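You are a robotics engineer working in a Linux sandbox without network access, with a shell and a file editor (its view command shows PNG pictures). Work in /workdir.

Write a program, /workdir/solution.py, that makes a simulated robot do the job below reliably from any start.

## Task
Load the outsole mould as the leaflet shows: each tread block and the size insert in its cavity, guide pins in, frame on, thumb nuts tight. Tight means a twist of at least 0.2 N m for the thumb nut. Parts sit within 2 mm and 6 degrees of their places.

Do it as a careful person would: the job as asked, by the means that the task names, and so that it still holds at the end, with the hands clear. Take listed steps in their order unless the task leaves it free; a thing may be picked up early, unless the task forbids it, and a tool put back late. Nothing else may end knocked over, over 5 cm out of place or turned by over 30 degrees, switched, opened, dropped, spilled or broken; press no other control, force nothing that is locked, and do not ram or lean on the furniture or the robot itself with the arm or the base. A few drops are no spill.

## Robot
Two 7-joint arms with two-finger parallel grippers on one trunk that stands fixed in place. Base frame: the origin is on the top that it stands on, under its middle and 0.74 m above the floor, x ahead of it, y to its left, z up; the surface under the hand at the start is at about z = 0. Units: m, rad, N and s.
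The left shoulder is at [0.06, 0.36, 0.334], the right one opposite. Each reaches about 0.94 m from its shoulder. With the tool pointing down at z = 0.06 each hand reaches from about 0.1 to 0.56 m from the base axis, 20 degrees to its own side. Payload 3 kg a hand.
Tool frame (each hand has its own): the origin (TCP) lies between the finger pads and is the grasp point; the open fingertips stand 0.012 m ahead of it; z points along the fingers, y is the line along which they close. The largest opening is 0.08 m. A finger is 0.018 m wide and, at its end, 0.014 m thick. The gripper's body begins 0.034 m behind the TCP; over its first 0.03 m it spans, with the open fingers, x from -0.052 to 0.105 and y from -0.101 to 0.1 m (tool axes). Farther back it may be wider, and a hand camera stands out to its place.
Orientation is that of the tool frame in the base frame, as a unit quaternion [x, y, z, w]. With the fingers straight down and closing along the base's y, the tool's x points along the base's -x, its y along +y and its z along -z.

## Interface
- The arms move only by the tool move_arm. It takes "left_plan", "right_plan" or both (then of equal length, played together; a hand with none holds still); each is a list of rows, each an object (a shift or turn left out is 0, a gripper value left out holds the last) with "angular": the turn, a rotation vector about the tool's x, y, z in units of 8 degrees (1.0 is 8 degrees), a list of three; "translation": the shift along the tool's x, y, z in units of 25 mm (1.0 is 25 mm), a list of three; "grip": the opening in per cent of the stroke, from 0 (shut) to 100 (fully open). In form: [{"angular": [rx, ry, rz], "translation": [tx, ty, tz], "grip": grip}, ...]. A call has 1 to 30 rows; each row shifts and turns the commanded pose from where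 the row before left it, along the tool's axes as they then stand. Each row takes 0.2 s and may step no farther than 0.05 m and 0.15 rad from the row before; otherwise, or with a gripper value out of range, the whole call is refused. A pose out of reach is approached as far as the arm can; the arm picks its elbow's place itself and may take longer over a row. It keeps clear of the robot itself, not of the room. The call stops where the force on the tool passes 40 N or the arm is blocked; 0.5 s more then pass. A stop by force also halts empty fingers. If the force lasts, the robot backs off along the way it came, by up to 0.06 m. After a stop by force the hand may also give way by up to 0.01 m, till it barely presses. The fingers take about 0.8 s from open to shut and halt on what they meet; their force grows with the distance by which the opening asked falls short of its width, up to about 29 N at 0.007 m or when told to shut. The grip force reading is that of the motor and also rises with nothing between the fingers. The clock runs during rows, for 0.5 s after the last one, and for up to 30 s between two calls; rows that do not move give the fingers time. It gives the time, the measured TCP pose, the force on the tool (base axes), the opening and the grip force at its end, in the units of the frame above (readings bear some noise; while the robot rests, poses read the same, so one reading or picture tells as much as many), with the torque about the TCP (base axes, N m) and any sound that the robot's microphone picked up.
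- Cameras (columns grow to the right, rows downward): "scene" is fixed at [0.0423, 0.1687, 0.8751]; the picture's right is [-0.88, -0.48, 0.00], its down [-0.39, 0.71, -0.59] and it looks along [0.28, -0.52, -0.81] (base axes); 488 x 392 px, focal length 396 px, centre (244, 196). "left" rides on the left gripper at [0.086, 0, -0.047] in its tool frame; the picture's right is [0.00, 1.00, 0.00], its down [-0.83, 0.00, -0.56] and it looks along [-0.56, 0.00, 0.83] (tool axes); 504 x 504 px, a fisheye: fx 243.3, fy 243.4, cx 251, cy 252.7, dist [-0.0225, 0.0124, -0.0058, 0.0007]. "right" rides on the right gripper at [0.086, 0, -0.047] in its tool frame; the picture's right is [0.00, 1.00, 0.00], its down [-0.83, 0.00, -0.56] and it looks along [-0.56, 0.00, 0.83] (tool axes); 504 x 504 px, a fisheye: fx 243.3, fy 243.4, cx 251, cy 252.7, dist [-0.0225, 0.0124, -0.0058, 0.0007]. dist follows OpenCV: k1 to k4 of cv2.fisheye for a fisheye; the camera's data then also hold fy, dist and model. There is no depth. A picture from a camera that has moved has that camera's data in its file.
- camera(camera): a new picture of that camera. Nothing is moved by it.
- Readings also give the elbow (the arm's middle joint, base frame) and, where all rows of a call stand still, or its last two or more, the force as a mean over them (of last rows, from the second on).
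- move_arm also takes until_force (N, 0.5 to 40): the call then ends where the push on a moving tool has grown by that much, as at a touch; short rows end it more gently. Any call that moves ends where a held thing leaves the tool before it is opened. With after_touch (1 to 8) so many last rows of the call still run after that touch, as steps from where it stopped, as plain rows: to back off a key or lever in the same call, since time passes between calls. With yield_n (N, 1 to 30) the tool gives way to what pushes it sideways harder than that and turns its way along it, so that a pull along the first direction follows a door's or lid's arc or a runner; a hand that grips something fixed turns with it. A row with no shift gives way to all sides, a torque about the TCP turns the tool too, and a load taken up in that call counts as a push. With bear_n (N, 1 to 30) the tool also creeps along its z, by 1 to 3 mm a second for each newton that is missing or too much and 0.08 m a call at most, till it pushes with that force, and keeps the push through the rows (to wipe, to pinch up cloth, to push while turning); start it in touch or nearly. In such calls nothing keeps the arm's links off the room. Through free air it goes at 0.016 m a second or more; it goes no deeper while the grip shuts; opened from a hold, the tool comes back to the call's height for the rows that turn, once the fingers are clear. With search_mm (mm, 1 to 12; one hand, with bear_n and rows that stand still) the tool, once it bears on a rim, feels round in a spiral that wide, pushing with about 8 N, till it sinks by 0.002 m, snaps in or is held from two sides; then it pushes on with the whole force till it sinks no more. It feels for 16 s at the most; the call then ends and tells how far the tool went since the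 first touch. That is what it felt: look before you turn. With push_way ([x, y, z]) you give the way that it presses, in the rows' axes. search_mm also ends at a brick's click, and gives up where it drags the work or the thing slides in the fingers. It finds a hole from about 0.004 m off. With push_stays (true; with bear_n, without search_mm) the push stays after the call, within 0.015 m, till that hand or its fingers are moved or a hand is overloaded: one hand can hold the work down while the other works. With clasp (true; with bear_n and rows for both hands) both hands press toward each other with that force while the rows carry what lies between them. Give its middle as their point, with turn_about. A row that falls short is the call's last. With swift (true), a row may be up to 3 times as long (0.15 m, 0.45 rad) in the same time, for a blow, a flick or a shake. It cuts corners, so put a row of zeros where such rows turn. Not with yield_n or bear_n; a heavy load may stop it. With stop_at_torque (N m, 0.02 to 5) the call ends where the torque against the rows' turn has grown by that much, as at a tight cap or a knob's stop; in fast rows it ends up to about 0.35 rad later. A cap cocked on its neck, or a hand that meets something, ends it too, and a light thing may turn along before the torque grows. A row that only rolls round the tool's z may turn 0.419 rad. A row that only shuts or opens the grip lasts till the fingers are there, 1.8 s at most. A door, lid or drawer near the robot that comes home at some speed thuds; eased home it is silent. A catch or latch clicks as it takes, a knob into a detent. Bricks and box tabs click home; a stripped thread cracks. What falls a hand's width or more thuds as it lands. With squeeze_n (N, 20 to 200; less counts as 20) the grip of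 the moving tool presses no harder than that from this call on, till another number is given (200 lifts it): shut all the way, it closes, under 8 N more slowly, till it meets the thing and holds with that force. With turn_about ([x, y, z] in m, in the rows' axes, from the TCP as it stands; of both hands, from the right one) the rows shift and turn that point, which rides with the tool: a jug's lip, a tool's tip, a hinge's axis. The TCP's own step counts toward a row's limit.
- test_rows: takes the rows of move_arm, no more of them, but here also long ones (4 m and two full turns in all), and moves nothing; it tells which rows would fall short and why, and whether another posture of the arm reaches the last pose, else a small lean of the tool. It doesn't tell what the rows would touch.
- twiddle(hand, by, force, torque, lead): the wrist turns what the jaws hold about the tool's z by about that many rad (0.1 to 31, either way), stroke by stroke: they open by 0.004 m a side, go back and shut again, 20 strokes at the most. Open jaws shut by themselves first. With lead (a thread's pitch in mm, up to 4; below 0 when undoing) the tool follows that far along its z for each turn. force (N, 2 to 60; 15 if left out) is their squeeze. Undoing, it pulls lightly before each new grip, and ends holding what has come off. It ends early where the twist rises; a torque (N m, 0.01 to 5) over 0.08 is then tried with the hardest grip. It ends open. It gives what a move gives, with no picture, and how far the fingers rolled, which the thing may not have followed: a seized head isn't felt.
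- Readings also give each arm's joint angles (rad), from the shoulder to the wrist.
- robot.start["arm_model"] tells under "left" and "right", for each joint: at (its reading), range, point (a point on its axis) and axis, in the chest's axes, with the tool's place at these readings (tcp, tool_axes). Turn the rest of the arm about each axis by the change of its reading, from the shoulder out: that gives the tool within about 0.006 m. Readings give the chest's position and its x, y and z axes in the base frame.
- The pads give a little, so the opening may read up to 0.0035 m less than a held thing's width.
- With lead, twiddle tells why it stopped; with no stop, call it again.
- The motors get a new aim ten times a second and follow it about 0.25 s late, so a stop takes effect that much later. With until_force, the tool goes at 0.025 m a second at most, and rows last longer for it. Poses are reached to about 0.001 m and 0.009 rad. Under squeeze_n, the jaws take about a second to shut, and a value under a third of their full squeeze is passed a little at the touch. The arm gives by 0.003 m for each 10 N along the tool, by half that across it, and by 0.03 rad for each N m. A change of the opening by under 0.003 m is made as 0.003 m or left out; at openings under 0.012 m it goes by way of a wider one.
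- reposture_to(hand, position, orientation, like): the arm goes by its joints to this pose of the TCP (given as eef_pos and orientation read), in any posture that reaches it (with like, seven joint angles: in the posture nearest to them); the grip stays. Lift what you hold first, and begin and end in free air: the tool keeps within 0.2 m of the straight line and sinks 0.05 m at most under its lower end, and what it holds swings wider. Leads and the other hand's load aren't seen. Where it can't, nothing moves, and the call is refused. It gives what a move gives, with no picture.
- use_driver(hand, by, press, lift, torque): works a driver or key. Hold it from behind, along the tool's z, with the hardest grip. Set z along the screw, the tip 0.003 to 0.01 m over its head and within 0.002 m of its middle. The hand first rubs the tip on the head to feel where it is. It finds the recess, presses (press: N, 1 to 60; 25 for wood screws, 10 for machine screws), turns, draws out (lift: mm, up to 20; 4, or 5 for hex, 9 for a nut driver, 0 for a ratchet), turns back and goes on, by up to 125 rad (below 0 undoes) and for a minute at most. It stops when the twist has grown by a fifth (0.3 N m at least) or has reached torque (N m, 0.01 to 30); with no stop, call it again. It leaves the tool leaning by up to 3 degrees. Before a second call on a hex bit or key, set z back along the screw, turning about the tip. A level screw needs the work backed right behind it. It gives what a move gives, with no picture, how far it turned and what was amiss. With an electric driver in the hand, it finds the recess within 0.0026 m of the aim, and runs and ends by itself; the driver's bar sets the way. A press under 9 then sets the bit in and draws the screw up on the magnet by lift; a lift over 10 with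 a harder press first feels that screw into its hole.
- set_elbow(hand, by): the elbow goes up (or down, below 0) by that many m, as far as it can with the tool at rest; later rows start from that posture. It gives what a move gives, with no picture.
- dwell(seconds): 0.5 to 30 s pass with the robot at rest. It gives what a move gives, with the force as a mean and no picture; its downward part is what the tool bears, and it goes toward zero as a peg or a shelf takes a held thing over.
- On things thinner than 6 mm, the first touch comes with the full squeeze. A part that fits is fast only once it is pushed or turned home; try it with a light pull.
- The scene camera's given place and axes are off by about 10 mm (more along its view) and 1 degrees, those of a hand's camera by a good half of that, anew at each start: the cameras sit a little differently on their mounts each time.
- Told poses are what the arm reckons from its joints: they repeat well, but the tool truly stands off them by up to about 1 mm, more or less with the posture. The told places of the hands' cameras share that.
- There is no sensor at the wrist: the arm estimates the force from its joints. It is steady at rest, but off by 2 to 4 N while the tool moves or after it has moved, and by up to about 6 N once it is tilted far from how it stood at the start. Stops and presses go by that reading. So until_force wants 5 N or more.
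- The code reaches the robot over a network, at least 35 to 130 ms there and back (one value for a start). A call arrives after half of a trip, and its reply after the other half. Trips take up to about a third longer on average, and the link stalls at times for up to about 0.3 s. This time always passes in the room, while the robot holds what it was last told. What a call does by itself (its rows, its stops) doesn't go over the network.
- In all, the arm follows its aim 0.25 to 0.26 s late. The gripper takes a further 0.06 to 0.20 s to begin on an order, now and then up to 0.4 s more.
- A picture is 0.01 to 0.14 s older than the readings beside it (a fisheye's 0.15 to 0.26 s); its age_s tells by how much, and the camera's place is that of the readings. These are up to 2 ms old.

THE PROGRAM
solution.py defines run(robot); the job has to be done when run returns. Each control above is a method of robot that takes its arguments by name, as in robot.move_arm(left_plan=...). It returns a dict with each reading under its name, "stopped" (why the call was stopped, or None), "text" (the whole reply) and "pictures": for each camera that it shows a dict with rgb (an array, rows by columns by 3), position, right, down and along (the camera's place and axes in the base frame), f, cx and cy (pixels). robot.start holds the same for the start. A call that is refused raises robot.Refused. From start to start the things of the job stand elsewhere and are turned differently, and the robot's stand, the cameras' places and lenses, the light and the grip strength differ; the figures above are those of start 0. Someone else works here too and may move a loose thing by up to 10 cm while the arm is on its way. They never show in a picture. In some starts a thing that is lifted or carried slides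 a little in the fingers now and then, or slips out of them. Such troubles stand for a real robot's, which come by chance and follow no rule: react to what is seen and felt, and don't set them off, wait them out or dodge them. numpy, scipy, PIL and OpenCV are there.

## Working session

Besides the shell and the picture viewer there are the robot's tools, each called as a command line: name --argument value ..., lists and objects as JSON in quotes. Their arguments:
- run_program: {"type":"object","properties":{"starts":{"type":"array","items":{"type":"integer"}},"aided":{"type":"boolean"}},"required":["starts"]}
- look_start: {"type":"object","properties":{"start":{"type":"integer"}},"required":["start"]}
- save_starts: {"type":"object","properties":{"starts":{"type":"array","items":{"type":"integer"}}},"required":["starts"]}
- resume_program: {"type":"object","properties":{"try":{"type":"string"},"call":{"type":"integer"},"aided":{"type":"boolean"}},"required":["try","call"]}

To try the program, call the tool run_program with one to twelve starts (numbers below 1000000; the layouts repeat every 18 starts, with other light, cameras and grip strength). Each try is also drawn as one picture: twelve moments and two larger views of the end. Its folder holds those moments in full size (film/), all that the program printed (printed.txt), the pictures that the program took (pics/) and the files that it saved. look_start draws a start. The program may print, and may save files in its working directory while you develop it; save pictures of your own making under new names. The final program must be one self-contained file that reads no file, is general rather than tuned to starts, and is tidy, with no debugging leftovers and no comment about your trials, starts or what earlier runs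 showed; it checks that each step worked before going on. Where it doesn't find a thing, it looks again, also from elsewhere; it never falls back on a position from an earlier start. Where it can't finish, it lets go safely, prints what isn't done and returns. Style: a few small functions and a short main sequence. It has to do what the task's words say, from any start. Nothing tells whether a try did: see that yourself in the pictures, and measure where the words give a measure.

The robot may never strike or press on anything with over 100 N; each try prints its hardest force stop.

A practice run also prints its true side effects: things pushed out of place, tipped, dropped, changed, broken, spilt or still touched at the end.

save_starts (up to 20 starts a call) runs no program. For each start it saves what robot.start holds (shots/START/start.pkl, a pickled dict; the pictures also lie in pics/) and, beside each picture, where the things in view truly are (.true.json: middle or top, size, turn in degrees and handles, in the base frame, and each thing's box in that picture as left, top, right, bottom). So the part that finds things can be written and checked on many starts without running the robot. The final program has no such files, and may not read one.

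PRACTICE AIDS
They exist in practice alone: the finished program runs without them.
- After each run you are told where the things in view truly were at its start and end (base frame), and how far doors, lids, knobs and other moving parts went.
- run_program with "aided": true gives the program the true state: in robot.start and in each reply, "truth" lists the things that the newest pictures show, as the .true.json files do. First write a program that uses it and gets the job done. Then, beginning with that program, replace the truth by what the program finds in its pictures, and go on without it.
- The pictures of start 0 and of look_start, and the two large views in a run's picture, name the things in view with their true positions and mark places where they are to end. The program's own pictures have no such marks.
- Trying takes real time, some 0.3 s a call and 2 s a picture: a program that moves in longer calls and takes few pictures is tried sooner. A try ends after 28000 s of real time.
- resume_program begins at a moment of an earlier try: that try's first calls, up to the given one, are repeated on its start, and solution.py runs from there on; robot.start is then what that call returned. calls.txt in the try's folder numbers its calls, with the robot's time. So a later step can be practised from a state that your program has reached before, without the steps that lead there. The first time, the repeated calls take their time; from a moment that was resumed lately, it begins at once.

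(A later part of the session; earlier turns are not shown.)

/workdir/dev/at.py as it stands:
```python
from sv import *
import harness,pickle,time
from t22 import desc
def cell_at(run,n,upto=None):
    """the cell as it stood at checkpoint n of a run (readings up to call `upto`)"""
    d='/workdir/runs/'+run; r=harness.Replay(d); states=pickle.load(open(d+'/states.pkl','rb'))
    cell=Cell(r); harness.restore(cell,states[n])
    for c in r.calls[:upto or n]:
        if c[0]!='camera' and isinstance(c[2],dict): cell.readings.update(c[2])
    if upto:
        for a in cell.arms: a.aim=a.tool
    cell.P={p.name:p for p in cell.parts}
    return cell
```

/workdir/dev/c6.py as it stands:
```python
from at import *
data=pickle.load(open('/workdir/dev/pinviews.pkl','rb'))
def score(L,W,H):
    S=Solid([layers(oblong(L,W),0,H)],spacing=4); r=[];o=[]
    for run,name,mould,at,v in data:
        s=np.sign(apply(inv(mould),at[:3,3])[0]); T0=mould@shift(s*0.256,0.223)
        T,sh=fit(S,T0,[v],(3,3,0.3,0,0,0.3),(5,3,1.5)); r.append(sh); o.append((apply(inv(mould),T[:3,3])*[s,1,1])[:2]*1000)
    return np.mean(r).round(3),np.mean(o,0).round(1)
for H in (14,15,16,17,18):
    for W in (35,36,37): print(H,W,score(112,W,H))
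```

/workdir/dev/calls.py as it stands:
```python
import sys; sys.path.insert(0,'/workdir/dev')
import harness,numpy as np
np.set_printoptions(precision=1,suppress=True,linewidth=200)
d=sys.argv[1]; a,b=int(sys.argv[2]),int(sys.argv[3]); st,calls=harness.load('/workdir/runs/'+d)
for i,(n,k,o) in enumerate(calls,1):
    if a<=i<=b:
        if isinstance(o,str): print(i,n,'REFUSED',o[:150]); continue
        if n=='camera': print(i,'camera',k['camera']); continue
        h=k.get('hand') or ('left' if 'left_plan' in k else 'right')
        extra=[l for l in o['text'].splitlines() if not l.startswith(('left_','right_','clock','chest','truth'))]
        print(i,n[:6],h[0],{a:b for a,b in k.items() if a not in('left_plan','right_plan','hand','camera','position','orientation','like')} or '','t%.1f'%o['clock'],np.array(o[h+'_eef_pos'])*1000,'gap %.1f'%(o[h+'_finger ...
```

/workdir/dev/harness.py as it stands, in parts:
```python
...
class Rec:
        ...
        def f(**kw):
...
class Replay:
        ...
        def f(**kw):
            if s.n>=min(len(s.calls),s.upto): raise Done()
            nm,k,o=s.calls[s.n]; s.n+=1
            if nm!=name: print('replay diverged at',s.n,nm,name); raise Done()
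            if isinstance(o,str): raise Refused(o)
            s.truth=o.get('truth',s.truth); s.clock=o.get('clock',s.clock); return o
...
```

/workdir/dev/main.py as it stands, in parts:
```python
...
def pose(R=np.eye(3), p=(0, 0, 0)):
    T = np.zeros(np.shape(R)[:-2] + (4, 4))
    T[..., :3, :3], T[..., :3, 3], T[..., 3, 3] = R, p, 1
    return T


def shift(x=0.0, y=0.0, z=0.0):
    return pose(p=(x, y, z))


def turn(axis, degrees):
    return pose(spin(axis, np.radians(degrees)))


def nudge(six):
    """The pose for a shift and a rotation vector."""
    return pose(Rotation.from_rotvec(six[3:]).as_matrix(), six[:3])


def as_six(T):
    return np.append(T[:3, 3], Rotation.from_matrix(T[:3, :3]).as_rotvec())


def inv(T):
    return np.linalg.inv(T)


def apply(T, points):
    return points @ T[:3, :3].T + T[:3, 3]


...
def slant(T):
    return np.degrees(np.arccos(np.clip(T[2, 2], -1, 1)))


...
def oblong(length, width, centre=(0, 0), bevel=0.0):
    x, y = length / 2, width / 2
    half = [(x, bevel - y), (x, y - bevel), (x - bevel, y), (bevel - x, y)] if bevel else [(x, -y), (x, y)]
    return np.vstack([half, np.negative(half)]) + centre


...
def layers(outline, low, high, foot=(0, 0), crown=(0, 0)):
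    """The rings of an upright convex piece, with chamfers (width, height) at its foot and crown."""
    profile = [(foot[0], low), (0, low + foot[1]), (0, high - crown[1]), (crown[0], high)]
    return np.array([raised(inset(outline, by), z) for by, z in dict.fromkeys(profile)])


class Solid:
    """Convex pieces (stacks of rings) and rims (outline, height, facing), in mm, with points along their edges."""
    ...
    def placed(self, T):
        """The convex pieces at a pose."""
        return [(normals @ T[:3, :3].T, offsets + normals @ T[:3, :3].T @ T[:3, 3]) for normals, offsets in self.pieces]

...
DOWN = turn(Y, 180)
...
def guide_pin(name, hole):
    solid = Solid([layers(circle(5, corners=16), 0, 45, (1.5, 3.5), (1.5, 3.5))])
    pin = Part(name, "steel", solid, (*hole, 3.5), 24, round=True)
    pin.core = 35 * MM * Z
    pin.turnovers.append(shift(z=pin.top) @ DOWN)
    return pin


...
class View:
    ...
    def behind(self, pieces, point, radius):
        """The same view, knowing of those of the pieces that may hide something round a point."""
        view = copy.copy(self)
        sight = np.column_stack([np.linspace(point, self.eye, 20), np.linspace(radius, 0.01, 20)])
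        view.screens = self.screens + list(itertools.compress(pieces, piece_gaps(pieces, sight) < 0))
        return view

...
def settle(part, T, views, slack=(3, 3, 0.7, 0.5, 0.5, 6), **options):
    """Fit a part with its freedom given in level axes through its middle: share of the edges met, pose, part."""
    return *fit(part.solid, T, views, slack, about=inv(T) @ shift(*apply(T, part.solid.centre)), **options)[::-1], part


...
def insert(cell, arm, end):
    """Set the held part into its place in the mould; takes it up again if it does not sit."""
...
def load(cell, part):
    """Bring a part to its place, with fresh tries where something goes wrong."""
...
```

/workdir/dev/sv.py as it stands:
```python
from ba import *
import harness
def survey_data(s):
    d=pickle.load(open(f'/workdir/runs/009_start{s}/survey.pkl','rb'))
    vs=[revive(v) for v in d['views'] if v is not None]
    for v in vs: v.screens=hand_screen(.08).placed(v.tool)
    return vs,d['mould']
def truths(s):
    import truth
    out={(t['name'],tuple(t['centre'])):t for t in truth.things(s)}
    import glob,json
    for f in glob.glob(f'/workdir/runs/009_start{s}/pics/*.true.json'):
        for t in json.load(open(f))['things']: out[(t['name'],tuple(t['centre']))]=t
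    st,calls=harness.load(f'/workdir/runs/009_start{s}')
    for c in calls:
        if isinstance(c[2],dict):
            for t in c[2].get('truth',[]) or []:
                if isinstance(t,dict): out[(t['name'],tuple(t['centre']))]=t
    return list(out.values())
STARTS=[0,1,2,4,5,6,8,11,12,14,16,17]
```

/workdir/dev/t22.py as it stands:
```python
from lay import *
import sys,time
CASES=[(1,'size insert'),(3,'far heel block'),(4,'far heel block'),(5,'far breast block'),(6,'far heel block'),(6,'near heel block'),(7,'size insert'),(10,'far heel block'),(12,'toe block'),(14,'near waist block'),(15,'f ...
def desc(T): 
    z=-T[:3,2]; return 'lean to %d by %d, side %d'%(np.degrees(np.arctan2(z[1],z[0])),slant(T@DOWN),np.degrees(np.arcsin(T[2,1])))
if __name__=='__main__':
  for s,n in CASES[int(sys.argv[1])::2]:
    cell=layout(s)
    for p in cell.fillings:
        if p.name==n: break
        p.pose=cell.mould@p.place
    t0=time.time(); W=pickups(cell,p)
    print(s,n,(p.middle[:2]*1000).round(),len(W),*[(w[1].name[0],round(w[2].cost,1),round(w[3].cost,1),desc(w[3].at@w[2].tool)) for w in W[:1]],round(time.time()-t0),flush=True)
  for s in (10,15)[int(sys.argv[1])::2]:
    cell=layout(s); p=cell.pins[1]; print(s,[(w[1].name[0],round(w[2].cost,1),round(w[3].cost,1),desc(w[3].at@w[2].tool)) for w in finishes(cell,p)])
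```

```bash
cd /workdir && sed -i '/^for H in/,$d' dev/c6.py && cat >> dev/c6.py <<'E'
for H,W in ((15,37),(15.5,37),(15,37.5),(16,36.5),(17,36.5),(17.5,36),(14,38),(13,38),(12,38),(12,39),(10,40)): print(H,W,score(112,W,H))
E
cd dev && OMP_NUM_THREADS=1 python c6.py; python c5.py 112 37 15.5 257.5 | awk '{print}' | cut -c1-120
```

```text
15 37 (np.float64(0.739), array([257.5, 223.5]))
15.5 37 (np.float64(0.741), array([257.6, 223.5]))
15 37.5 (np.float64(0.655), array([257.5, 223.6]))
16 36.5 (np.float64(0.739), array([257.5, 223.5]))
17 36.5 (np.float64(0.738), array([257.3, 223.4]))
17.5 36 (np.float64(0.726), array([257.2, 223.3]))
14 38 (np.float64(0.59), array([257.3, 223.6]))
13 38 (np.float64(0.608), array([257. , 223.7]))
12 38 (np.float64(0.63), array([256.7, 223.7]))
12 39 (np.float64(0.523), array([256.6, 223.8]))
10 40 (np.float64(0.473), array([256.1, 223.7]))
026_start11 heel stand 0.82 [-1.3  0.8  0.3] pin 0.26 free 0.35 [ 0.6 -0.5 -0. ] true [-1.1 -0.8]
026_start11 toe  stand 0.87 [ 1.3  0.6 -0.5] pin 0.59 free 0.55 [-0.   0.3 -0. ] true [-0.6  1.8]
026_start3 heel stand 0.90 [-2.5 -0.2  0. ] pin 0.64 free 0.71 [ 1.  -0.1 -0. ] true [ 0.1 -2.5]
026_start3 toe  stand 0.75 [ 1.1  0.5 -0.3] pin 0.67 free 0.76 [-0.9 -0.2 -0. ] true [0.3 1.1]
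026_start5 heel stand 0.89 [-2.9 -0.4 -0.1] pin 0.59 free 0.64 [ 0.5 -0.3 -0. ] true [-0.1 -2.7]
026_start5 toe  stand 0.62 [2.2 2.1 0.5] pin 0.31 free 0.32 [-0.1  0.1 -0. ] true [-1.8  2.5]
026_start6 heel stand 0.73 [-0.8 -0.1 -0.1] pin 0.72 free 0.75 [ 0.3  0.1 -0. ] true [ 0.5 -0.7]
026_start6 toe  stand 0.75 [ 1.4  0.2 -0.2] pin 0.74 free 0.85 [-0.6 -0.  -0. ] true [0.2 1.5]
029_start52 heel stand 0.74 [-0.3 -0.3 -0.2] pin 0.73 free 0.75 [ 0.2 -0.1 -0. ] true [-0.2 -0.1]
029_start52 toe  stand 0.73 [ 0.8 -0.3 -0.3] pin 0.73 free 0.77 [-0.4 -0.2 -0. ] true [-0.   1.1]
029_start53 heel stand 0.80 [-2.6 -0.   0.1] pin 0.28 free 0.27 [ 0.3 -0.2 -0. ] true [-1.7 -1.5]
029_start53 toe  stand 0.92 [ 0.4  2.1 -0.1] pin 0.40 free 0.39 [ 0.  0. -0.] true [-1.   1.6]
031_start36 heel stand 0.81 [-0.7  1.9  0.3] pin 0.28 free 0.26 [-0.2 -0.4 -0. ] true [-0.8 -1.5]
031_start36 toe  stand 0.88 [ 4.  -0.9 -0.4] pin 0.59 free 0.65 [-0.5 -0.3 -0. ] true [-0.7  3.2]
031_start44 heel stand 0.75 [-0.6  0.2 -0.2] pin 0.67 free 0.72 [ 0.6  0.2 -0. ] true [-0.  -0.7]
031_start44 toe  stand 0.70 [ 1.2  0.4 -0.3] pin 0.71 free 0.74 [-0.4 -0.   0. ] true [0.5 1. ]
031_start47 heel stand 0.81 [-1.6  0.2  0. ] pin 0.20 free 0.53 [ 0.6 -0.7 -0. ] true [-0.4 -1.1]
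031_start47 toe  stand 0.84 [ 1.4  1.9 -0.6] pin 0.31 free 0.36 [0.4 0.3 0. ] true [-0.9  1.9]
031_start48 heel stand 0.84 [-2.5  0.3  0.1] pin 0.33 free 0.31 [ 0.3 -0.1  0. ] true [-1.  -1.8]
031_start48 toe  stand 0.86 [ 1.7  0.4 -0.2] pin 0.44 free 0.78 [-0.7  0.2  0. ] true [-0.4  2.4]
031_start50 heel stand 0.82 [-2.3  0.3  0.2] pin 0.45 free 0.32 [ 0.1 -0.2 -0. ] true [ 0.  -1.1]
031_start50 toe  stand 0.87 [ 0.2  1.5 -0.6] pin 0.45 free 0.80 [-1.3  0.2 -0. ] true [0.  1.4]
031_start51 heel stand 0.80 [-2.3  1.   0.4] pin 0.35 free 0.29 [ 0.2 -0.5 -0. ] true [-1.3 -0.6]
031_start51 toe  stand 0.87 [-0.2 -0.4 -0.3] pin 0.54 free 0.53 [ 0.1  0.  -0. ] true [0.5 1.5]
```

View /workdir/v/a.png

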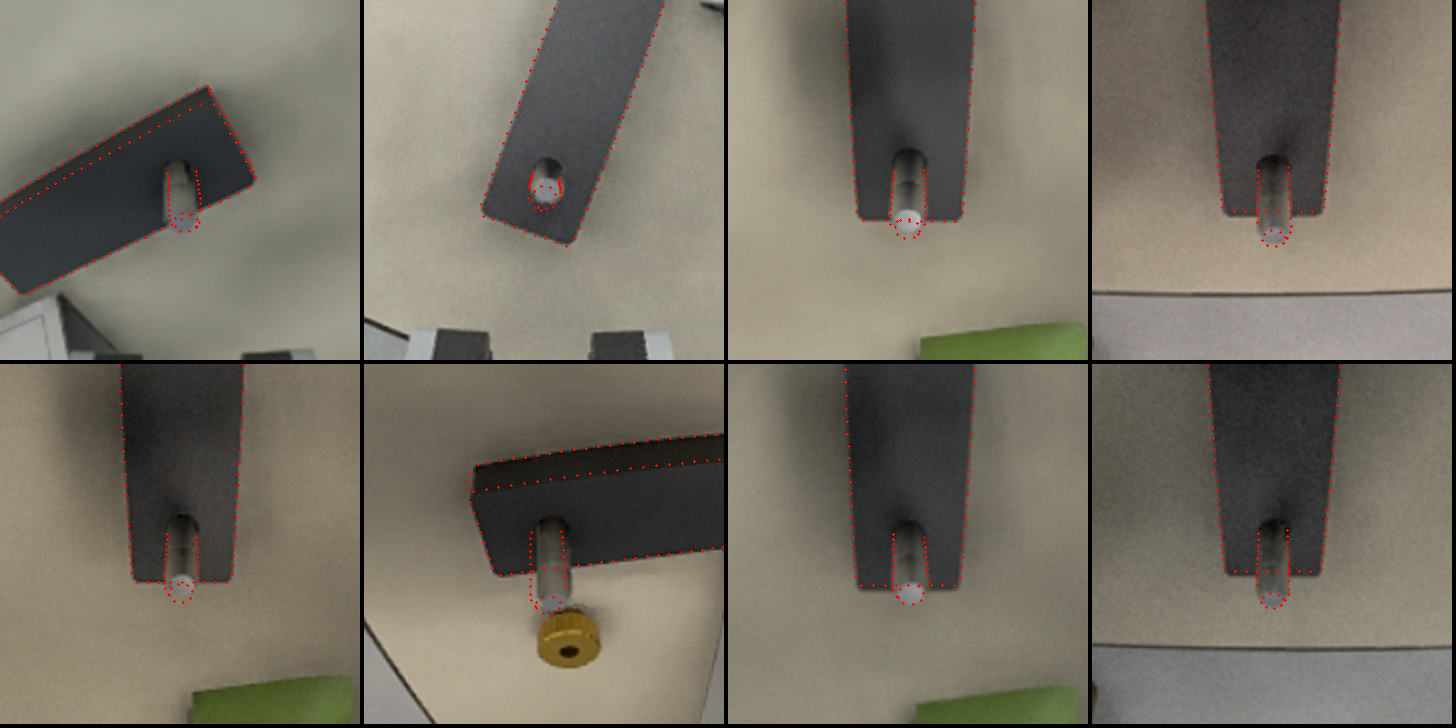

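```bash
cd /workdir && cat > dev/c6.py <<'E'
from at import *
data=pickle.load(open('/workdir/dev/pinviews.pkl','rb')); pin=guide_pin('p',(0,0))
def score(L,W,H,end=314.5):
    S=Solid([layers(oblong(L,W,(-L/2,0)),0,H)],spacing=3); r=[];o=[];p=[];ss=[]
    for run,name,mould,at,v in data:
        s=np.sign(apply(inv(mould),at[:3,3])[0]); T0=mould@shift(s*end*MM,0.2235)@turn(Z,90-90*s)
        T,sh=fit(S,T0,[v],(3,3,0.3,0,0,0.3),(5,3,1.5)); r.append(sh)
        at2=T@shift(-0.0225,0,0.0045); v2=v.behind(S.placed(T),at2[:3,3]+0.03*Z,0.04)
        g=max((settle(pin,shift(a*MM,b*MM)@at2,[v2],(1,1,.1,0,0,0),reaches=(1.5,1.5)) for a in (-1,0,1) for b in (-1,0,1)),key=lambda f:f[0])
        ss.append(g[0])
        if g[0]>0.6: p.append((apply(inv(T),g[1][:3,3])*[1,s,1])[:2]*1000)
        o.append((apply(inv(mould),T[:3,3])*[s,1,1])[:2]*1000)
    return np.mean(r).round(3),'end',np.mean(o,0).round(1),np.std(o,0).round(1),'pin',len(p),np.mean(p,0).round(1),np.std(p,0).round(2),np.sort(ss)[:5].round(2)
for L,W,H in ((112,36.5,16),(114,36.5,16),(116,36.5,16),(118,36.5,16),(120,36.5,16),(116,36,18),(116,36,17),(116,36.5,17),(116,37,15)): print(L,W,H,*score(L,W,H))
E
cd dev && OMP_NUM_THREADS=1 python c6.py
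```

```text
112 36.5 16 0.806 end [315.5 223.5] [0.9 0.8] pin 23 [-23.3  -0.3] [0.44 0.42] [0.59 0.61 0.62 0.65 0.66]
114 36.5 16 0.729 end [315.2 223.5] [0.9 0.9] pin 24 [-23.2  -0.2] [0.5  0.42] [0.61 0.68 0.68 0.7  0.7 ]
116 36.5 16 0.709 end [315.1 223.5] [1.  0.9] pin 23 [-23.1  -0.3] [0.61 0.39] [0.52 0.63 0.66 0.67 0.7 ]
118 36.5 16 0.704 end [315.2 223.5] [1.  0.8] pin 23 [-23.1  -0.2] [0.6  0.39] [0.53 0.63 0.64 0.66 0.68]
120 36.5 16 0.696 end [315.2 223.5] [1.  0.8] pin 23 [-23.2  -0.3] [0.64 0.39] [0.53 0.63 0.63 0.66 0.68]
116 36 18 0.731 end [314.7 223.3] [0.9 0.8] pin 23 [-22.9  -0.1] [0.53 0.23] [0.52 0.7  0.7  0.71 0.74]
116 36 17 0.703 end [315.1 223.4] [0.9 0.8] pin 23 [-23.2  -0.2] [0.67 0.33] [0.53 0.66 0.67 0.7  0.71]
116 36.5 17 0.74 end [315.1 223.4] [0.9 0.8] pin 23 [-23.1  -0.2] [0.67 0.33] [0.53 0.68 0.69 0.7  0.7 ]
116 37 15 0.693 end [315.1 223.5] [0.9 0.9] pin 23 [-23.1  -0.4] [0.56 0.49] [0.54 0.66 0.69 0.7  0.71]
```

```bash
cd /workdir && sed -i '/^for L,W,H in/,$d' dev/c6.py && cat >> dev/c6.py <<'E'
for L,W,H in ((108,36,18),(110,36,18),(112,36,18),(110,36,17),(110,36.5,17),(110,36.5,16),(110,35.5,18)): print(L,W,H,*score(L,W,H))
E
cd dev && OMP_NUM_THREADS=1 python c6.py
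```

```text
108 36 18 0.799 end [314.5 223.3] [0.7 0.8] pin 23 [-22.7  -0.1] [0.69 0.15] [0.52 0.69 0.7  0.73 0.75]
110 36 18 0.868 end [314.8 223.3] [0.9 0.8] pin 23 [-22.9  -0.1] [0.39 0.27] [0.5  0.69 0.71 0.71 0.73]
112 36 18 0.764 end [315.  223.3] [0.7 0.8] pin 24 [-23.  -0.] [0.47 0.34] [0.61 0.69 0.69 0.7  0.71]
110 36 17 0.798 end [314.7 223.4] [0.9 0.8] pin 23 [-22.9  -0.2] [0.51 0.32] [0.5  0.67 0.7  0.71 0.72]
110 36.5 17 0.827 end [314.7 223.4] [0.9 0.8] pin 23 [-22.9  -0.2] [0.52 0.33] [0.49 0.65 0.69 0.7  0.73]
110 36.5 16 0.768 end [314.7 223.5] [0.7 0.8] pin 23 [-22.9  -0.2] [0.69 0.35] [0.53 0.67 0.7  0.71 0.72]
110 35.5 18 0.773 end [314.8 223.3] [0.9 0.8] pin 23 [-23.   -0.1] [0.49 0.31] [0.49 0.69 0.71 0.71 0.73]
```

```bash
cd /workdir && python dev/calls.py 031_start36 472 491 70 | cut -c1-190; echo; python dev/calls.py 031_start47 492 506 70 | cut -c1-190; echo; sed -n '/^far thumb nut call 454/,$p' runs/031_start50/log.txt | tail -9 | cut -c1-150;  python dev/calls.py 031_start50 538 551 70 | cut -c1-190
```

```text
472 move_a l  t830.4 [ 304.5 -342.4   49.9] gap 36.3 F [1.8 0.  1.7] T [-0.13, 0.22, -0.24] left joints allow a turn about the tool's z of: [3.84, -2.618]
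473 move_a l  t831.5 [ 300.  -343.    49.7] gap 24.4 F [-3.9  1.2  2.5] T [-0.1, 0.39, -0.21] left joints allow a turn about the tool's z of: [3.84, -2.618]
474 move_a l  t835.7 [ 301.  -346.7   49.1] gap 24.4 F [-5.4  0.2  3.5] T [-0.04, 0.09, -0.17] left joints allow a turn about the tool's z of: [1.222, -4.887]
475 move_a l  t837.0 [ 301.  -346.7   49.1] gap 36.3 F [ 1.9 -0.4  2.7] T [-0.05, 0.15, -0.21] left joints allow a turn about the tool's z of: [1.222, -4.712]
476 move_a l  t841.2 [ 305.2 -342.7   49.7] gap 36.3 F [ 2.4 -1.   2. ] T [0.08, 0.25, -0.14] left joints allow a turn about the tool's z of: [3.84, -2.618]
477 move_a l  t842.3 [ 299.9 -342.9   49. ] gap 24.4 F [-5.3  0.6  1.9] T [0.05, 0.25, -0.15] left joints allow a turn about the tool's z of: [3.84, -2.618]
478 move_a l  t845.7 [ 302.  -345.7   48.5] gap 24.4 F [-5.1 -0.9  1.9] T [-0.16, 0.21, -0.13] left joints allow a turn about the tool's z of: [1.745, -4.363]
479 move_a l  t846.6 [ 301.8 -346.2   48.5] gap 24.4 F [-6.7 -0.8  1.3] T [-0.23, -0.02, -0.17] left joints allow a turn about the tool's z of: [1.396, -4.538]
480 move_a l  t847.5 [ 301.3 -346.7   48.5] gap 24.4 F [-6.4 -3.9  1.3] T [-0.03, 0.01, -0.12] left joints allow a turn about the tool's z of: [1.222, -4.887]
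481 move_a l  t849.1 [ 301.3 -346.7   48.4] gap 36.3 F [1.8 0.1 1.3] T [-0.04, 0.1, -0.13] left joints allow a turn about the tool's z of: [1.222, -4.712]
482 move_a l  t853.4 [ 304.7 -342.1   49.2] gap 36.3 F [ 1.2 -0.7  1.7] T [-0.03, 0.06, -0.19] left joints allow a turn about the tool's z of: [3.84, -2.443]
483 move_a l  t854.3 [ 300.  -342.5   49.2] gap 24.4 F [-6.6  0.4  2.4] T [0.02, 0.05, -0.15] left joints allow a turn about the tool's z of: [3.84, -2.443]
484 move_a l  t857.7 [ 302.2 -345.7   48.9] gap 24.4 F [-7.3 -1.6  2.9] T [-0.16, 0.05, -0.15] left joints allow a turn about the tool's z of: [1.745, -4.363]
485 move_a l  t858.6 [ 302.  -346.2   48.8] gap 24.4 F [-3.7 -6.7  3.8] T [-0.08, 0.08, -0.1] left joints allow a turn about the tool's z of: [1.396, -4.712]
486 move_a l  t859.5 [ 301.7 -346.8   48.9] gap 24.4 F [-4.4 -6.4  3.5] T [-0.07, 0.23, 0.3] left joints allow a turn about the tool's z of: [1.222, -4.887]
487 move_a l  t860.9 [ 301.6 -346.9   48.9] gap 36.3 F [1.8 0.9 3.6] T [-0.16, 0.25, 0.04] left joints allow a turn about the tool's z of: [1.222, -4.712]
488 move_a l  t865.1 [ 305.  -342.1   49.7] gap 36.3 F [ 0.9 -1.4  2.6] T [0.04, 0.05, -0.19] left joints allow a turn about the tool's z of: [3.84, -2.443]
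489 move_a l  t866.1 [ 300.2 -342.8   48.7] gap 24.4 F [-8.   2.6  4.8] T [0.06, 0.14, -0.29] left joints allow a turn about the tool's z of: [3.84, -2.443]
490 move_a l  t869.7 [ 323.1 -349.4   53.2] gap 0.0 F [ 3.2 -0.4  0.6] T [-0.09, 0.15, -0.14] left joints allow a turn about the tool's z of: [1.745, -4.363] stops 
491 move_a l  t870.8 [ 299.9 -334.1  122.9] gap 0.0 F [ 2.4 -0.9  0.9] T [0.22, 0.19, -0.18] left joints allow a turn about the tool's z of: [1.745, -4.363] stops 

492 move_a l  t906.7 [ 304.5 -344.2   49.5] gap 24.3 F [  0.6 -14.4   0.5] T [-0.03, 0.1, 0.17] left joints allow a turn about the tool's z of: [2.269, -4.014] stops 
493 move_a l  t907.7 [ 304.3 -345.    49.5] gap 24.3 F [ -0.4 -15.7   1.5] T [-0.11, 0.05, 0.08] left joints allow a turn about the tool's z of: [2.094, -4.189] stops 
494 move_a l  t908.7 [ 304.4 -345.8   49.6] gap 24.3 F [  0.5 -15.8   0.3] T [0.0, 0.01, 0.2] left joints allow a turn about the tool's z of: [1.745, -4.189] stops 
495 move_a l  t910.1 [ 304.4 -345.9   49.6] gap 36.5 F [ 0.2 -0.6  0.2] T [0.0, 0.15, 0.15] left joints allow a turn about the tool's z of: [1.745, -4.189] stops 
496 move_a l  t914.4 [ 303.3 -340.7   49.9] gap 36.5 F [-0.8 -0.3 -0.4] T [0.0, -0.1, 0.01] left joints allow a turn about the tool's z of: [4.363, -1.92] stops s
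497 move_a l  t915.6 [ 299.6 -342.3   50.2] gap 24.3 F [-4.3 -5.6 -0.7] T [0.07, 0.09, 0.1] left joints allow a turn about the tool's z of: [4.363, -1.92] stops s
498 move_a l  t919.0 [ 304.1 -344.1   50.2] gap 24.3 F [ -1.  -13.6   0.4] T [0.03, -0.06, 0.21] left joints allow a turn about the tool's z of: [2.269, -4.014] stops 
499 move_a l  t920.0 [ 304.  -345.    49.6] gap 24.3 F [  0.8 -16.9   0.9] T [-0.12, 0.11, 0.27] left joints allow a turn about the tool's z of: [2.094, -4.189] stops 
500 move_a l  t921.0 [ 304.  -345.9   49.8] gap 24.3 F [ -0.2 -16.5   2.3] T [-0.33, 0.06, 0.1] left joints allow a turn about the tool's z of: [1.745, -4.189] stops 
501 move_a l  t922.4 [ 304.  -346.    49.7] gap 36.5 F [0.8 0.3 2.3] T [-0.18, 0.05, 0.1] left joints allow a turn about the tool's z of: [1.745, -4.189] stops 
502 move_a l  t926.6 [ 304.5 -339.6   50.2] gap 36.5 F [-1.4 -0.7  0.3] T [0.05, -0.25, 0.16] left joints allow a turn about the tool's z of: [4.363, -1.92] stops s
503 move_a l  t927.9 [ 299.3 -341.9   50. ] gap 24.3 F [-7.2 -4.4  0.6] T [0.06, 0.01, 0.14] left joints allow a turn about the tool's z of: [4.363, -1.92] stops s
504 move_a l  t931.3 [ 316.6 -340.3   50.6] gap 21.7 F [19.9 -6.3  0.6] T [-0.13, -0.26, 0.38] left joints allow a turn about the tool's z of: [2.269, -4.014] stops 
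505 move_a l  t932.5 [ 324.8 -343.6   52.8] gap 0.0 F [ 1.6 -0.2 -0.6] T [-0.14, -0.13, 0.19] left joints allow a turn about the tool's z of: [2.094, -4.014] stops 
506 move_a l  t933.7 [ 294.2 -334.2  122.7] gap 0.0 F [ 2.1 -1.4 -0.3] T [0.06, 0.2, -0.05] left joints allow a turn about the tool's z of: [2.269, -4.014] stops 

   stroke [26.2] [  2.  -11.2   0.8] [-0.13 -0.2   0.26]
   stroke [26.2 26.2 26.2] [  3.1 -13.2   0.5] [-0.21 -0.27  0.22]
   stroke [26.2 26.2 26.2] [  2.3 -14.1  -0.4] [-0.06 -0.22  0.27]
   stroke [25.2 24.5 23.3] [ 23.4 -29.1  -2.6] [-0.56 -0.42  1.02]
   stroke [25.2 24.5 23.1] [ 20.7 -25.4  -2.5] [-0.57 -0.54  0.92]
far thumb nut: stopped in row 12 (left hand): the force on the tool passed its limit at 49 N (the readings are from after the stop); the commanded pos
Stopped: the far thumb nut could not be loaded.
end call 550 t 1012
Not done: far thumb nut, near thumb nut
538 move_a l  t987.4 [ 298.9 -341.9   50.7] gap 26.2 F [-4.1 -2.4  0.3] T [-0.05, -0.17, 0.02] left joints allow a turn about the tool's z of: [4.363, -1.92]
539 move_a l  t990.9 [ 309.6 -342.2   52.3] gap 25.2 F [ 9.8 -2.6  0.7] T [-0.27, -0.2, 0.79] left joints allow a turn about the tool's z of: [2.269, -4.014]
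540 move_a l  t991.9 [ 313.2 -344.8   52.4] gap 24.5 F [ 15.2 -12.2   0.3] T [-0.53, -0.51, 0.64] left joints allow a turn about the tool's z of: [2.094, -4.189]
541 move_a l  t993.0 [ 315.7 -347.8   52.3] gap 23.3 F [ 23.4 -29.1  -2.6] T [-0.56, -0.42, 1.02] left joints allow a turn about the tool's z of: [1.745, -4.363]
542 move_a l  t995.7 [ 324.6 -347.6   53.8] gap 36.0 F [-2.6  1.8  0.8] T [-0.29, -0.32, 0.25] left joints allow a turn about the tool's z of: [1.745, -4.363]
543 move_a l  t1000.0 [ 301.4 -340.8   50.6] gap 36.0 F [-0.5  0.8 -1.2] T [-0.32, -0.02, 0.09] left joints allow a turn about the tool's z of: [4.363, -1.92]
544 move_a l  t1001.0 [ 299.3 -341.8   50.8] gap 24.5 F [-3.4 -2.5 -0.5] T [-0.65, 0.14, -0.03] left joints allow a turn about the tool's z of: [4.363, -1.92]
545 move_a l  t1004.3 [ 309.7 -342.3   52.4] gap 25.2 F [ 8.2 -3.1  1.3] T [-0.46, -0.16, 0.68] left joints allow a turn about the tool's z of: [2.269, -4.014]
546 move_a l  t1005.3 [ 313.2 -345.    52.6] gap 24.5 F [ 13.2 -12.8   0. ] T [-0.52, -0.42, 0.5] left joints allow a turn about the tool's z of: [2.094, -4.189]
547 move_a l  t1006.3 [ 315.6 -348.1   52.7] gap 23.1 F [ 20.7 -25.4  -2.5] T [-0.57, -0.54, 0.92] left joints allow a turn about the tool's z of: [1.745, -4.363]
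548 move_a l  t1008.7 [ 324.8 -347.4   53.9] gap 36.0 F [-1.3  2.  -0.4] T [-0.39, -0.22, 0.31] left hand out of reach, approached as far as the arm can: row 1 (row 1
549 move_a l  t1009.5 [ 324.8 -347.4   53.9] gap 36.0 F [-1.3  2.1 -0.2] T [-0.41, -0.21, 0.32] left joints allow a turn about the tool's z of: [1.745, -4.363]
550 move_a l  t1012.3 [ 271.9 -352.3   48.7] gap 38.9 F [-2.4 -2.5  0.8] T [-0.34, -0.35, 0.12] left joints allow a turn about the tool's z of: [3.142, -2.967] stops 
551 move_a l  t1013.5 [ 294.8 -335.4  121.7] gap 38.6 F [-0.3  0.9 -1.4] T [-0.12, -0.06, 0.13] left joints allow a turn about the tool's z of: [3.142, -2.793] stops 
```

```bash
cd /workdir && cat > dev/txt.py <<'E'
import sys; sys.path.insert(0,'/workdir/dev')
import harness,numpy as np
st,calls=harness.load('/workdir/runs/'+sys.argv[1])
for n in map(int,sys.argv[2:]):
    c=calls[n-1]; k=c[1]; plan=k.get('left_plan') or k.get('right_plan') or []
    print(n,c[0],len(plan),[ {a:np.round(b,3).tolist() for a,b in r.items()} for r in plan[:2]],{a:b for a,b in k.items() if 'plan' not in a})
    t=c[2] if isinstance(c[2],str) else c[2]['text']
    print('    ',' | '.join(l for l in t.split('\n') if not l.startswith(('right_','chest','left_elbow')))[:1100])
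E
python dev/txt.py 031_start50 535 539 541 542 543 548
```

```text
535 move_arm 2 [{'angular': [0.195, -0.0, 0.917], 'translation': [-0.001, 0.008, 0.0]}, {'angular': [0.195, -0.0, 0.917], 'translation': [-0.0, 0.008, 0.0]}] {}
     clock: 980.9 | left_eef_pos: [0.3038, -0.3457, 0.0504] | left_orientation: [0.987, -0.127, -0.102, -0.01] | left_force: [2.3, -14.1, -0.4] | left_ft_torque: [-0.06, -0.22, 0.27] | left_finger_gap: 0.0262 | left_grasp_force: 36.2 | left_joint angles: [0.703, 1.328, 0.934, 1.042, -0.792, 1.241, -1.922] | left joints allow a turn about the tool's z of: [1.745, -4.363]
539 move_arm 14 [{'angular': [0.195, -0.0, 0.917], 'translation': [-0.001, 0.008, 0.0]}, {'angular': [0.195, -0.0, 0.917], 'translation': [0.0, 0.008, 0.0]}] {}
     clock: 990.9 | left_eef_pos: [0.3096, -0.3422, 0.0523] | left_orientation: [0.985, 0.138, -0.103, 0.02] | left_force: [9.8, -2.6, 0.7] | left_ft_torque: [-0.27, -0.2, 0.79] | left_finger_gap: 0.0252 | left_grasp_force: 36.6 | left_joint angles: [0.63, 1.243, 0.878, 1.227, -0.733, 1.031, -1.391] | left joints allow a turn about the tool's z of: [2.269, -4.014]
541 move_arm 2 [{'angular': [0.195, -0.0, 0.917], 'translation': [-0.001, 0.008, 0.0]}, {'angular': [0.195, -0.0, 0.917], 'translation': [-0.0, 0.008, 0.0]}] {}
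     clock: 993.0 | left_eef_pos: [0.3157, -0.3478, 0.0523] | left_orientation: [0.989, -0.117, -0.093, -0.001] | left_force: [23.4, -29.1, -2.6] | left_ft_torque: [-0.56, -0.42, 1.02] | left_finger_gap: 0.0233 | left_grasp_force: 37.3 | left_joint angles: [0.707, 1.314, 0.902, 1.035, -0.771, 1.213, -1.922] | left joints allow a turn about the tool's z of: [1.745, -4.363]
542 move_arm 1 [{'grip': 45.25}] {}
     clock: 995.7 | left_eef_pos: [0.3246, -0.3476, 0.0538] | left_orientation: [0.989, -0.119, -0.087, 0.002] | left_force: [-2.6, 1.8, 0.8] | left_mean force: [-2.37, 1.74, 0.74] | left_ft_torque: [-0.29, -0.32, 0.25] | left_finger_gap: 0.036 | left_grasp_force: 0.0 | left_joint angles: [0.707, 1.312, 0.895, 1.025, -0.773, 1.21, -1.936] | left joints allow a turn about the tool's z of: [1.745, -4.363]
543 move_arm 18 [{'angular': [-0.195, 0.0, -0.917], 'translation': [-0.001, -0.008, 0.0]}, {'angular': [-0.195, 0.0, -0.917], 'translation': [0.0, -0.008, -0.0]}] {}
     clock: 1000.0 | left_eef_pos: [0.3014, -0.3408, 0.0506] | left_orientation: [0.497, 0.861, -0.054, 0.092] | left_force: [-0.5, 0.8, -1.2] | left_ft_torque: [-0.32, -0.02, 0.09] | left_finger_gap: 0.036 | left_grasp_force: 0.2 | left_joint angles: [0.916, 0.944, 0.387, 1.506, -0.607, 0.59, 0.557] | left joints allow a turn about the tool's z of: [4.363, -1.92]
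548 move_arm 1 [{'grip': 45.25}] {}
     clock: 1008.7 | left_eef_pos: [0.3248, -0.3474, 0.0539] | left_orientation: [0.99, -0.113, -0.086, 0.0] | left_force: [-1.3, 2.0, -0.4] | left_mean force: [-1.11, 2.09, -0.42] | left_ft_torque: [-0.39, -0.22, 0.31] | left_finger_gap: 0.036 | left_grasp_force: 0.1 | left_joint angles: [0.716, 1.299, 0.867, 1.03, -0.745, 1.199, -1.93] | left hand out of reach, approached as far as the arm can: row 1 (row 1: the arm is stretched; short by 0.0 m and 0.052 rad) | left joints allow a turn about the tool's z of: [1.745, -4.363]
```

```bash
cd /workdir && cat > dev/n1.py <<'E'
import sys; sys.path.insert(0,'/workdir/dev')
import harness,numpy as np
from scipy.spatial.transform import Rotation as R
st,calls=harness.load('/workdir/runs/'+sys.argv[1]); a,b=map(int,sys.argv[2:4]); h=sys.argv[4]
prev=None
for n in range(a,b):
    c=calls[n-1]; o=c[2]
    if c[0]!='move_arm' or isinstance(o,str): continue
    plan=c[1][h+'_plan']
    if len(plan)==1 and 'grip' in plan[0] and 'angular' not in plan[0]:
        Rm=R.from_quat(o[h+'_orientation']).as_matrix()
        t=[t for t in o.get('truth') or [] if isinstance(t,dict) and 'nut' in t['name']]
        print(n,'open ' if plan[0]['grip'] else 'close',(np.array(o[h+'_eef_pos'])*1000).round(1),'yaw %.1f'%np.degrees(np.arctan2(Rm[1,1],Rm[0,1])),'F before',prev[h+'_force'],'after',o[h+'_force'],np.round(o[h+'_joint angles'],2))
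    prev=o
E
python dev/n1.py 031_start50 465 545 left | cut -c1-170
```

```text
472 open  [ 301.6 -344.9   55.7] yaw -104.8 F before [-0.6, 6.3, -3.0] after [-1.0, -0.6, -0.7] [ 0.64  1.44  1.15  1.02 -1.01  1.35 -1.87]
474 close [ 301.  -345.2   55.8] yaw 30.1 F before [-2.4, 1.2, -0.9] after [0.3, 3.7, -0.2] [ 0.64  1.12  0.8   1.44 -1.08  0.81  0.75]
476 open  [ 300.9 -345.1   55.3] yaw -105.4 F before [-3.7, 10.0, 3.9] after [-1.7, -1.0, 0.8] [ 0.65  1.42  1.12  1.02 -0.98  1.33 -1.88]
478 close [ 300.8 -345.1   54.9] yaw 30.2 F before [-1.6, 0.4, 1.0] after [-0.2, 1.9, 1.6] [ 0.67  1.09  0.75  1.45 -1.02  0.78  0.74]
480 open  [ 301.1 -345.2   54.5] yaw -105.3 F before [-2.9, 13.6, 0.0] after [-2.3, 2.0, -0.8] [ 0.65  1.41  1.1   1.03 -0.96  1.32 -1.88]
482 close [ 300.8 -344.6   54.9] yaw 30.1 F before [-1.6, 0.1, 0.6] after [0.6, 2.1, 0.6] [ 0.69  1.08  0.72  1.46 -0.99  0.75  0.72]
484 open  [ 301.6 -345.    54.6] yaw -105.6 F before [-2.5, 8.2, 0.7] after [-2.9, 0.6, -1.3] [ 0.66  1.4   1.08  1.02 -0.94  1.32 -1.9 ]
486 close [ 300.6 -344.3   54.3] yaw 30.0 F before [-1.4, 0.8, -1.8] after [0.0, 2.3, -1.9] [ 0.73  1.05  0.66  1.46 -0.93  0.72  0.7 ]
488 open  [ 301.7 -345.2   54.1] yaw -105.5 F before [-1.8, 4.5, 0.4] after [-1.2, 0.6, 0.1] [ 0.66  1.4   1.08  1.03 -0.94  1.31 -1.89]
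490 close [ 300.4 -344.2   54.4] yaw 30.2 F before [-0.7, -0.8, 0.3] after [1.5, 0.2, 0.7] [ 0.71  1.06  0.69  1.46 -0.96  0.74  0.71]
492 open  [ 301.9 -345.3   54.2] yaw -105.4 F before [-3.7, 6.6, 1.7] after [-2.3, 0.7, 0.9] [ 0.66  1.4   1.07  1.02 -0.93  1.32 -1.9 ]
494 close [ 300.4 -343.9   54. ] yaw 30.2 F before [-2.0, 1.6, -0.8] after [-0.9, 2.2, -0.6] [ 0.72  1.05  0.66  1.46 -0.92  0.72  0.7 ]
496 open  [ 302.2 -345.2   53.6] yaw -105.0 F before [1.8, 1.6, -0.1] after [1.3, 1.0, -0.3] [ 0.66  1.4   1.07  1.03 -0.93  1.31 -1.89]
498 close [ 300.3 -343.8   53.9] yaw 30.0 F before [-1.4, 1.0, 0.4] after [-1.3, 1.2, 0.7] [ 0.71  1.06  0.68  1.46 -0.95  0.73  0.71]
500 open  [ 302.4 -345.2   53.4] yaw -105.1 F before [0.5, 1.6, 0.0] after [-0.1, 1.0, 0.0] [ 0.67  1.39  1.06  1.03 -0.92  1.3  -1.89]
502 close [ 300.3 -343.7   52.7] yaw 30.3 F before [-0.6, -0.6, 1.5] after [-0.7, -0.2, 1.4] [ 0.72  1.06  0.68  1.46 -0.95  0.73  0.71]
504 open  [ 302.2 -345.2   52.9] yaw -105.1 F before [0.8, -2.5, 0.6] after [0.4, -0.2, 0.3] [ 0.67  1.39  1.05  1.02 -0.92  1.3  -1.9 ]
506 close [ 300.  -343.7   52.6] yaw 30.0 F before [-1.7, -1.3, 0.3] after [-2.7, -1.4, 0.1] [ 0.72  1.06  0.67  1.46 -0.94  0.73  0.7 ]
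508 open  [ 302.3 -344.3   52.5] yaw -105.1 F before [2.4, -6.2, -0.5] after [1.0, 1.7, 0.0] [ 0.66  1.39  1.05  1.03 -0.91  1.3  -1.9 ]
510 close [ 299.7 -343.    52.2] yaw 30.0 F before [-1.6, 0.6, 1.2] after [-3.4, -1.0, 0.6] [ 0.71  1.06  0.68  1.47 -0.95  0.72  0.71]
512 open  [ 303.2 -345.5   52. ] yaw -105.3 F before [2.2, -3.2, -0.1] after [0.5, 1.2, -0.2] [ 0.67  1.39  1.05  1.02 -0.91  1.3  -1.9 ]
514 close [ 299.9 -342.8   51.4] yaw 30.0 F before [-2.7, 0.6, 1.7] after [-5.1, -1.2, 1.6] [ 0.75  1.03  0.62  1.47 -0.89  0.7   0.69]
516 open  [ 303.4 -345.6   51.3] yaw -105.3 F before [2.2, -12.2, 0.1] after [-0.7, 0.0, 0.1] [ 0.68  1.38  1.02  1.02 -0.88  1.29 -1.91]
518 close [ 299.6 -342.7   51.3] yaw 30.1 F before [-2.8, 0.1, 0.0] after [-4.5, 0.3, -0.2] [ 0.78  1.01  0.58  1.48 -0.85  0.68  0.67]
520 open  [ 303.6 -345.5   50.9] yaw -105.0 F before [1.3, -9.6, 2.2] after [-1.2, 1.4, 2.1] [ 0.69  1.37  1.    1.02 -0.86  1.28 -1.91]
522 close [ 299.7 -342.5   51.2] yaw 30.0 F before [-1.6, 1.1, -1.3] after [-3.5, -0.5, -0.6] [ 0.79  1.    0.56  1.48 -0.82  0.66  0.66]
524 open  [ 303.6 -345.5   50.9] yaw -105.1 F before [2.0, -11.2, 0.8] after [-0.3, 0.5, 0.9] [ 0.7   1.35  0.98  1.03 -0.84  1.27 -1.92]
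526 close [ 299.4 -342.5   50.5] yaw 30.0 F before [-0.5, 1.1, 1.5] after [-2.8, -1.2, 2.1] [ 0.82  0.99  0.52  1.49 -0.77  0.64  0.64]
530 open  [ 303.9 -345.6   50.1] yaw -105.1 F before [3.1, -13.2, 0.5] after [-1.1, 2.3, 0.7] [ 0.7   1.34  0.96  1.03 -0.81  1.26 -1.93]
532 close [ 299.4 -342.4   50.4] yaw 29.8 F before [-0.9, -1.8, 0.2] after [-2.2, -2.9, 0.1] [ 0.85  0.98  0.48  1.49 -0.72  0.63  0.61]
536 open  [ 303.7 -345.8   50.4] yaw -104.8 F before [2.3, -14.1, -0.4] after [-1.0, 0.7, -0.4] [ 0.7   1.33  0.93  1.04 -0.79  1.24 -1.92]
538 close [ 298.9 -341.9   50.7] yaw 30.0 F before [-1.6, -0.6, -0.4] after [-4.1, -2.4, 0.3] [ 0.88  0.96  0.43  1.5  -0.66  0.61  0.59]
542 open  [ 324.6 -347.6   53.8] yaw -103.6 F before [23.4, -29.1, -2.6] after [-2.6, 1.8, 0.8] [ 0.71  1.31  0.9   1.02 -0.77  1.21 -1.94]
544 close [ 299.3 -341.8   50.8] yaw 29.7 F before [-0.5, 0.8, -1.2] after [-3.4, -2.5, -0.5] [ 0.92  0.94  0.39  1.5  -0.61  0.59  0.56]
```

```bash
cd /workdir && cat > dev/n2.py <<'E'
import sys; sys.path.insert(0,'/workdir/dev')
from main import *
import harness
st,calls=harness.load('/workdir/runs/'+sys.argv[1]); a,b=map(int,sys.argv[2:4]); h=sys.argv[4]; every=int(sys.argv[5])
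def meas(o): return pose(Rotation.from_quat(o[h+'_orientation']).as_matrix(),o[h+'_eef_pos'])
C=None;k=0
for n in range(1,b):
    c=calls[n-1]; o=c[2]
    if isinstance(o,str) or c[0]=='camera': continue
    if c[0]=='reposture_to' and c[1]['hand']==h: C=pose(Rotation.from_quat(c[1]['orientation']).as_matrix(),c[1]['position'])
    plan=c[1].get(h+'_plan')
    if plan and C is not None:
        for r in plan: C=C@nudge(np.r_[np.array(r.get('translation',[0,0,0]))*0.025,np.radians(8)*np.array(r.get('angular',[0,0,0]))])
        if o['stopped']: C=meas(o)
        if n>=a:
            grip=len(plan)==1 and 'grip' in plan[0] and 'angular' not in plan[0]
            k+=grip
            if every==0 or grip and (k//2)%every==0:
                e=as_six(inv(C)@meas(o)); print(n,len(plan),'cmd',(C[:3,3]*1000).round(1),'tilt %.1f'%slant(C@DOWN),'err(tool)',(e[:3]*1000).round(1),np.degrees(e[3:]).round(1),'gap',o[h+'_finger_gap'],o[h+'_force'],o['stopped'] and 'STOP')
E
python dev/n2.py 031_start50 460 545 left 2 | cut -c1-170; python dev/n2.py 031_start50 537 550 left 0 | cut -c1-170
```

```text
461 1 cmd [ 185.9 -110.4   20.6] tilt 12.0 err(tool) [0.  0.7 0. ] [-0.1 -0.1  0.1] gap 0.026 [-0.6, 0.0, 2.4] None
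476 1 cmd [ 301.1 -347.3   55.5] tilt 11.8 err(tool) [-0.7 -2.1  0.3] [ 0.2 -0.4  0.2] gap 0.036 [-1.7, -1.0, 0.8] None
478 1 cmd [ 298.9 -345.6   55. ] tilt 12.3 err(tool) [-0.4  1.9  0.2] [-0.3  0.1 -0.3] gap 0.0262 [-0.2, 1.9, 1.6] None
484 1 cmd [ 301.1 -347.3   54.5] tilt 11.8 err(tool) [-0.1 -2.3 -0.1] [ 0.2 -0.3  0.4] gap 0.036 [-2.9, 0.6, -1.3] None
486 1 cmd [ 298.9 -345.6   54. ] tilt 12.3 err(tool) [ 0.3  2.1 -0.4] [-0.1 -0.1 -0.1] gap 0.0262 [0.0, 2.3, -1.9] None
492 1 cmd [ 301.1 -347.3   53.5] tilt 11.8 err(tool) [ 0.1 -2.1 -0.7] [ 0.2 -0.3  0.2] gap 0.036 [-2.3, 0.7, 0.9] None
494 1 cmd [ 298.9 -345.6   53. ] tilt 12.3 err(tool) [ 0.6  2.1 -1.1] [ 0.   0.2 -0.3] gap 0.0262 [-0.9, 2.2, -0.6] None
500 1 cmd [ 301.1 -347.3   52.6] tilt 11.8 err(tool) [ 0.5 -2.4 -1. ] [ 0.1 -0.3 -0. ] gap 0.036 [-0.1, 1.0, 0.0] None
502 1 cmd [ 298.9 -345.6   52.1] tilt 12.3 err(tool) [ 0.9  2.1 -0.8] [-0.   0.1 -0.4] gap 0.0262 [-0.7, -0.2, 1.4] None
508 1 cmd [ 301.1 -347.3   51.6] tilt 11.8 err(tool) [ 0.2 -3.2 -1. ] [ 0.1 -0.2 -0. ] gap 0.036 [1.0, 1.7, 0.0] None
510 1 cmd [ 298.9 -345.6   51.1] tilt 12.3 err(tool) [ 1.6  2.  -1.5] [ 0.3 -0.1 -0.2] gap 0.0262 [-3.4, -1.0, 0.6] None
516 1 cmd [ 301.1 -347.3   50.6] tilt 11.8 err(tool) [ 1.6 -2.2 -1. ] [ 0.2 -0.2  0.1] gap 0.036 [-0.7, 0.0, 0.1] None
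518 1 cmd [ 298.9 -345.6   50.1] tilt 12.3 err(tool) [ 1.9  2.  -1.6] [-0.1 -0.1 -0.2] gap 0.0262 [-4.5, 0.3, -0.2] None
524 1 cmd [ 301.1 -347.3   49.6] tilt 11.8 err(tool) [ 1.7 -2.4 -1.6] [ 0.1 -0.1 -0. ] gap 0.036 [-0.3, 0.5, 0.9] None
526 1 cmd [ 298.9 -345.6   49.5] tilt 12.3 err(tool) [ 2.2  2.  -1.5] [ 0.1 -0.1 -0.1] gap 0.0262 [-2.8, -1.2, 2.1] None
536 1 cmd [ 301.1 -347.3   49.5] tilt 11.8 err(tool) [ 1.9 -2.1 -1.4] [-0.3  0.  -0.3] gap 0.036 [-1.0, 0.7, -0.4] None
538 1 cmd [ 298.9 -345.6   49.5] tilt 12.3 err(tool) [ 2.9  1.8 -1.9] [ 0.2 -0.  -0.2] gap 0.0262 [-4.1, -2.4, 0.3] None
537 18 cmd [ 298.9 -345.6   49.5] tilt 12.3 err(tool) [ 1.9  4.1 -2.3] [ 0.1  0.  -0.3] gap 0.036 [-1.6, -0.6, -0.4] None
538 1 cmd [ 298.9 -345.6   49.5] tilt 12.3 err(tool) [ 2.9  1.8 -1.9] [ 0.2 -0.  -0.2] gap 0.0262 [-4.1, -2.4, 0.3] None
539 14 cmd [ 301.1 -346.5   49.5] tilt 11.9 err(tool) [ 8.6 -2.  -4.7] [-0.6 -0.1 -1. ] gap 0.0252 [9.8, -2.6, 0.7] None
540 2 cmd [ 301.1 -346.9   49.5] tilt 11.9 err(tool) [11.2 -2.1 -5.4] [-0.8  0.7 -0.9] gap 0.0245 [15.2, -12.2, 0.3] None
541 2 cmd [ 301.1 -347.3   49.5] tilt 11.8 err(tool) [13.4 -3.3 -5.7] [-1.3  1.2 -1.5] gap 0.0233 [23.4, -29.1, -2.6] None
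542 1 cmd [ 301.1 -347.3   49.5] tilt 11.8 err(tool) [21.4 -5.8 -8.9] [-1.5  1.9 -1.3] gap 0.036 [-2.6, 1.8, 0.8] None
543 18 cmd [ 298.9 -345.6   49.5] tilt 12.3 err(tool) [ 2.7  4.5 -1.7] [ 0.1  0.  -0.1] gap 0.036 [-0.5, 0.8, -1.2] None
544 1 cmd [ 298.9 -345.6   49.5] tilt 12.3 err(tool) [ 2.8  2.2 -2. ] [ 0.2 -0.1  0.1] gap 0.0245 [-3.4, -2.5, -0.5] None
545 14 cmd [ 301.1 -346.5   49.5] tilt 11.9 err(tool) [ 8.6 -1.9 -4.8] [-0.3  0.2 -1.3] gap 0.0252 [8.2, -3.1, 1.3] None
546 2 cmd [ 301.1 -346.9   49.5] tilt 11.9 err(tool) [11.2 -1.9 -5.5] [-0.7  0.6 -1. ] gap 0.0245 [13.2, -12.8, 0.0] None
547 2 cmd [ 301.1 -347.3   49.5] tilt 11.8 err(tool) [13.3 -3.  -6.1] [-1.3  1.1 -1.9] gap 0.0231 [20.7, -25.4, -2.5] None
548 1 cmd [ 301.1 -347.3   49.5] tilt 11.8 err(tool) [21.5 -6.1 -9. ] [-1.3  2.  -2. ] gap 0.036 [-1.3, 2.0, -0.4] None
549 1 cmd [ 301.1 -347.3   49.5] tilt 11.8 err(tool) [21.5 -6.1 -9. ] [-1.3  2.  -2. ] gap 0.036 [-1.3, 2.1, -0.2] None
```

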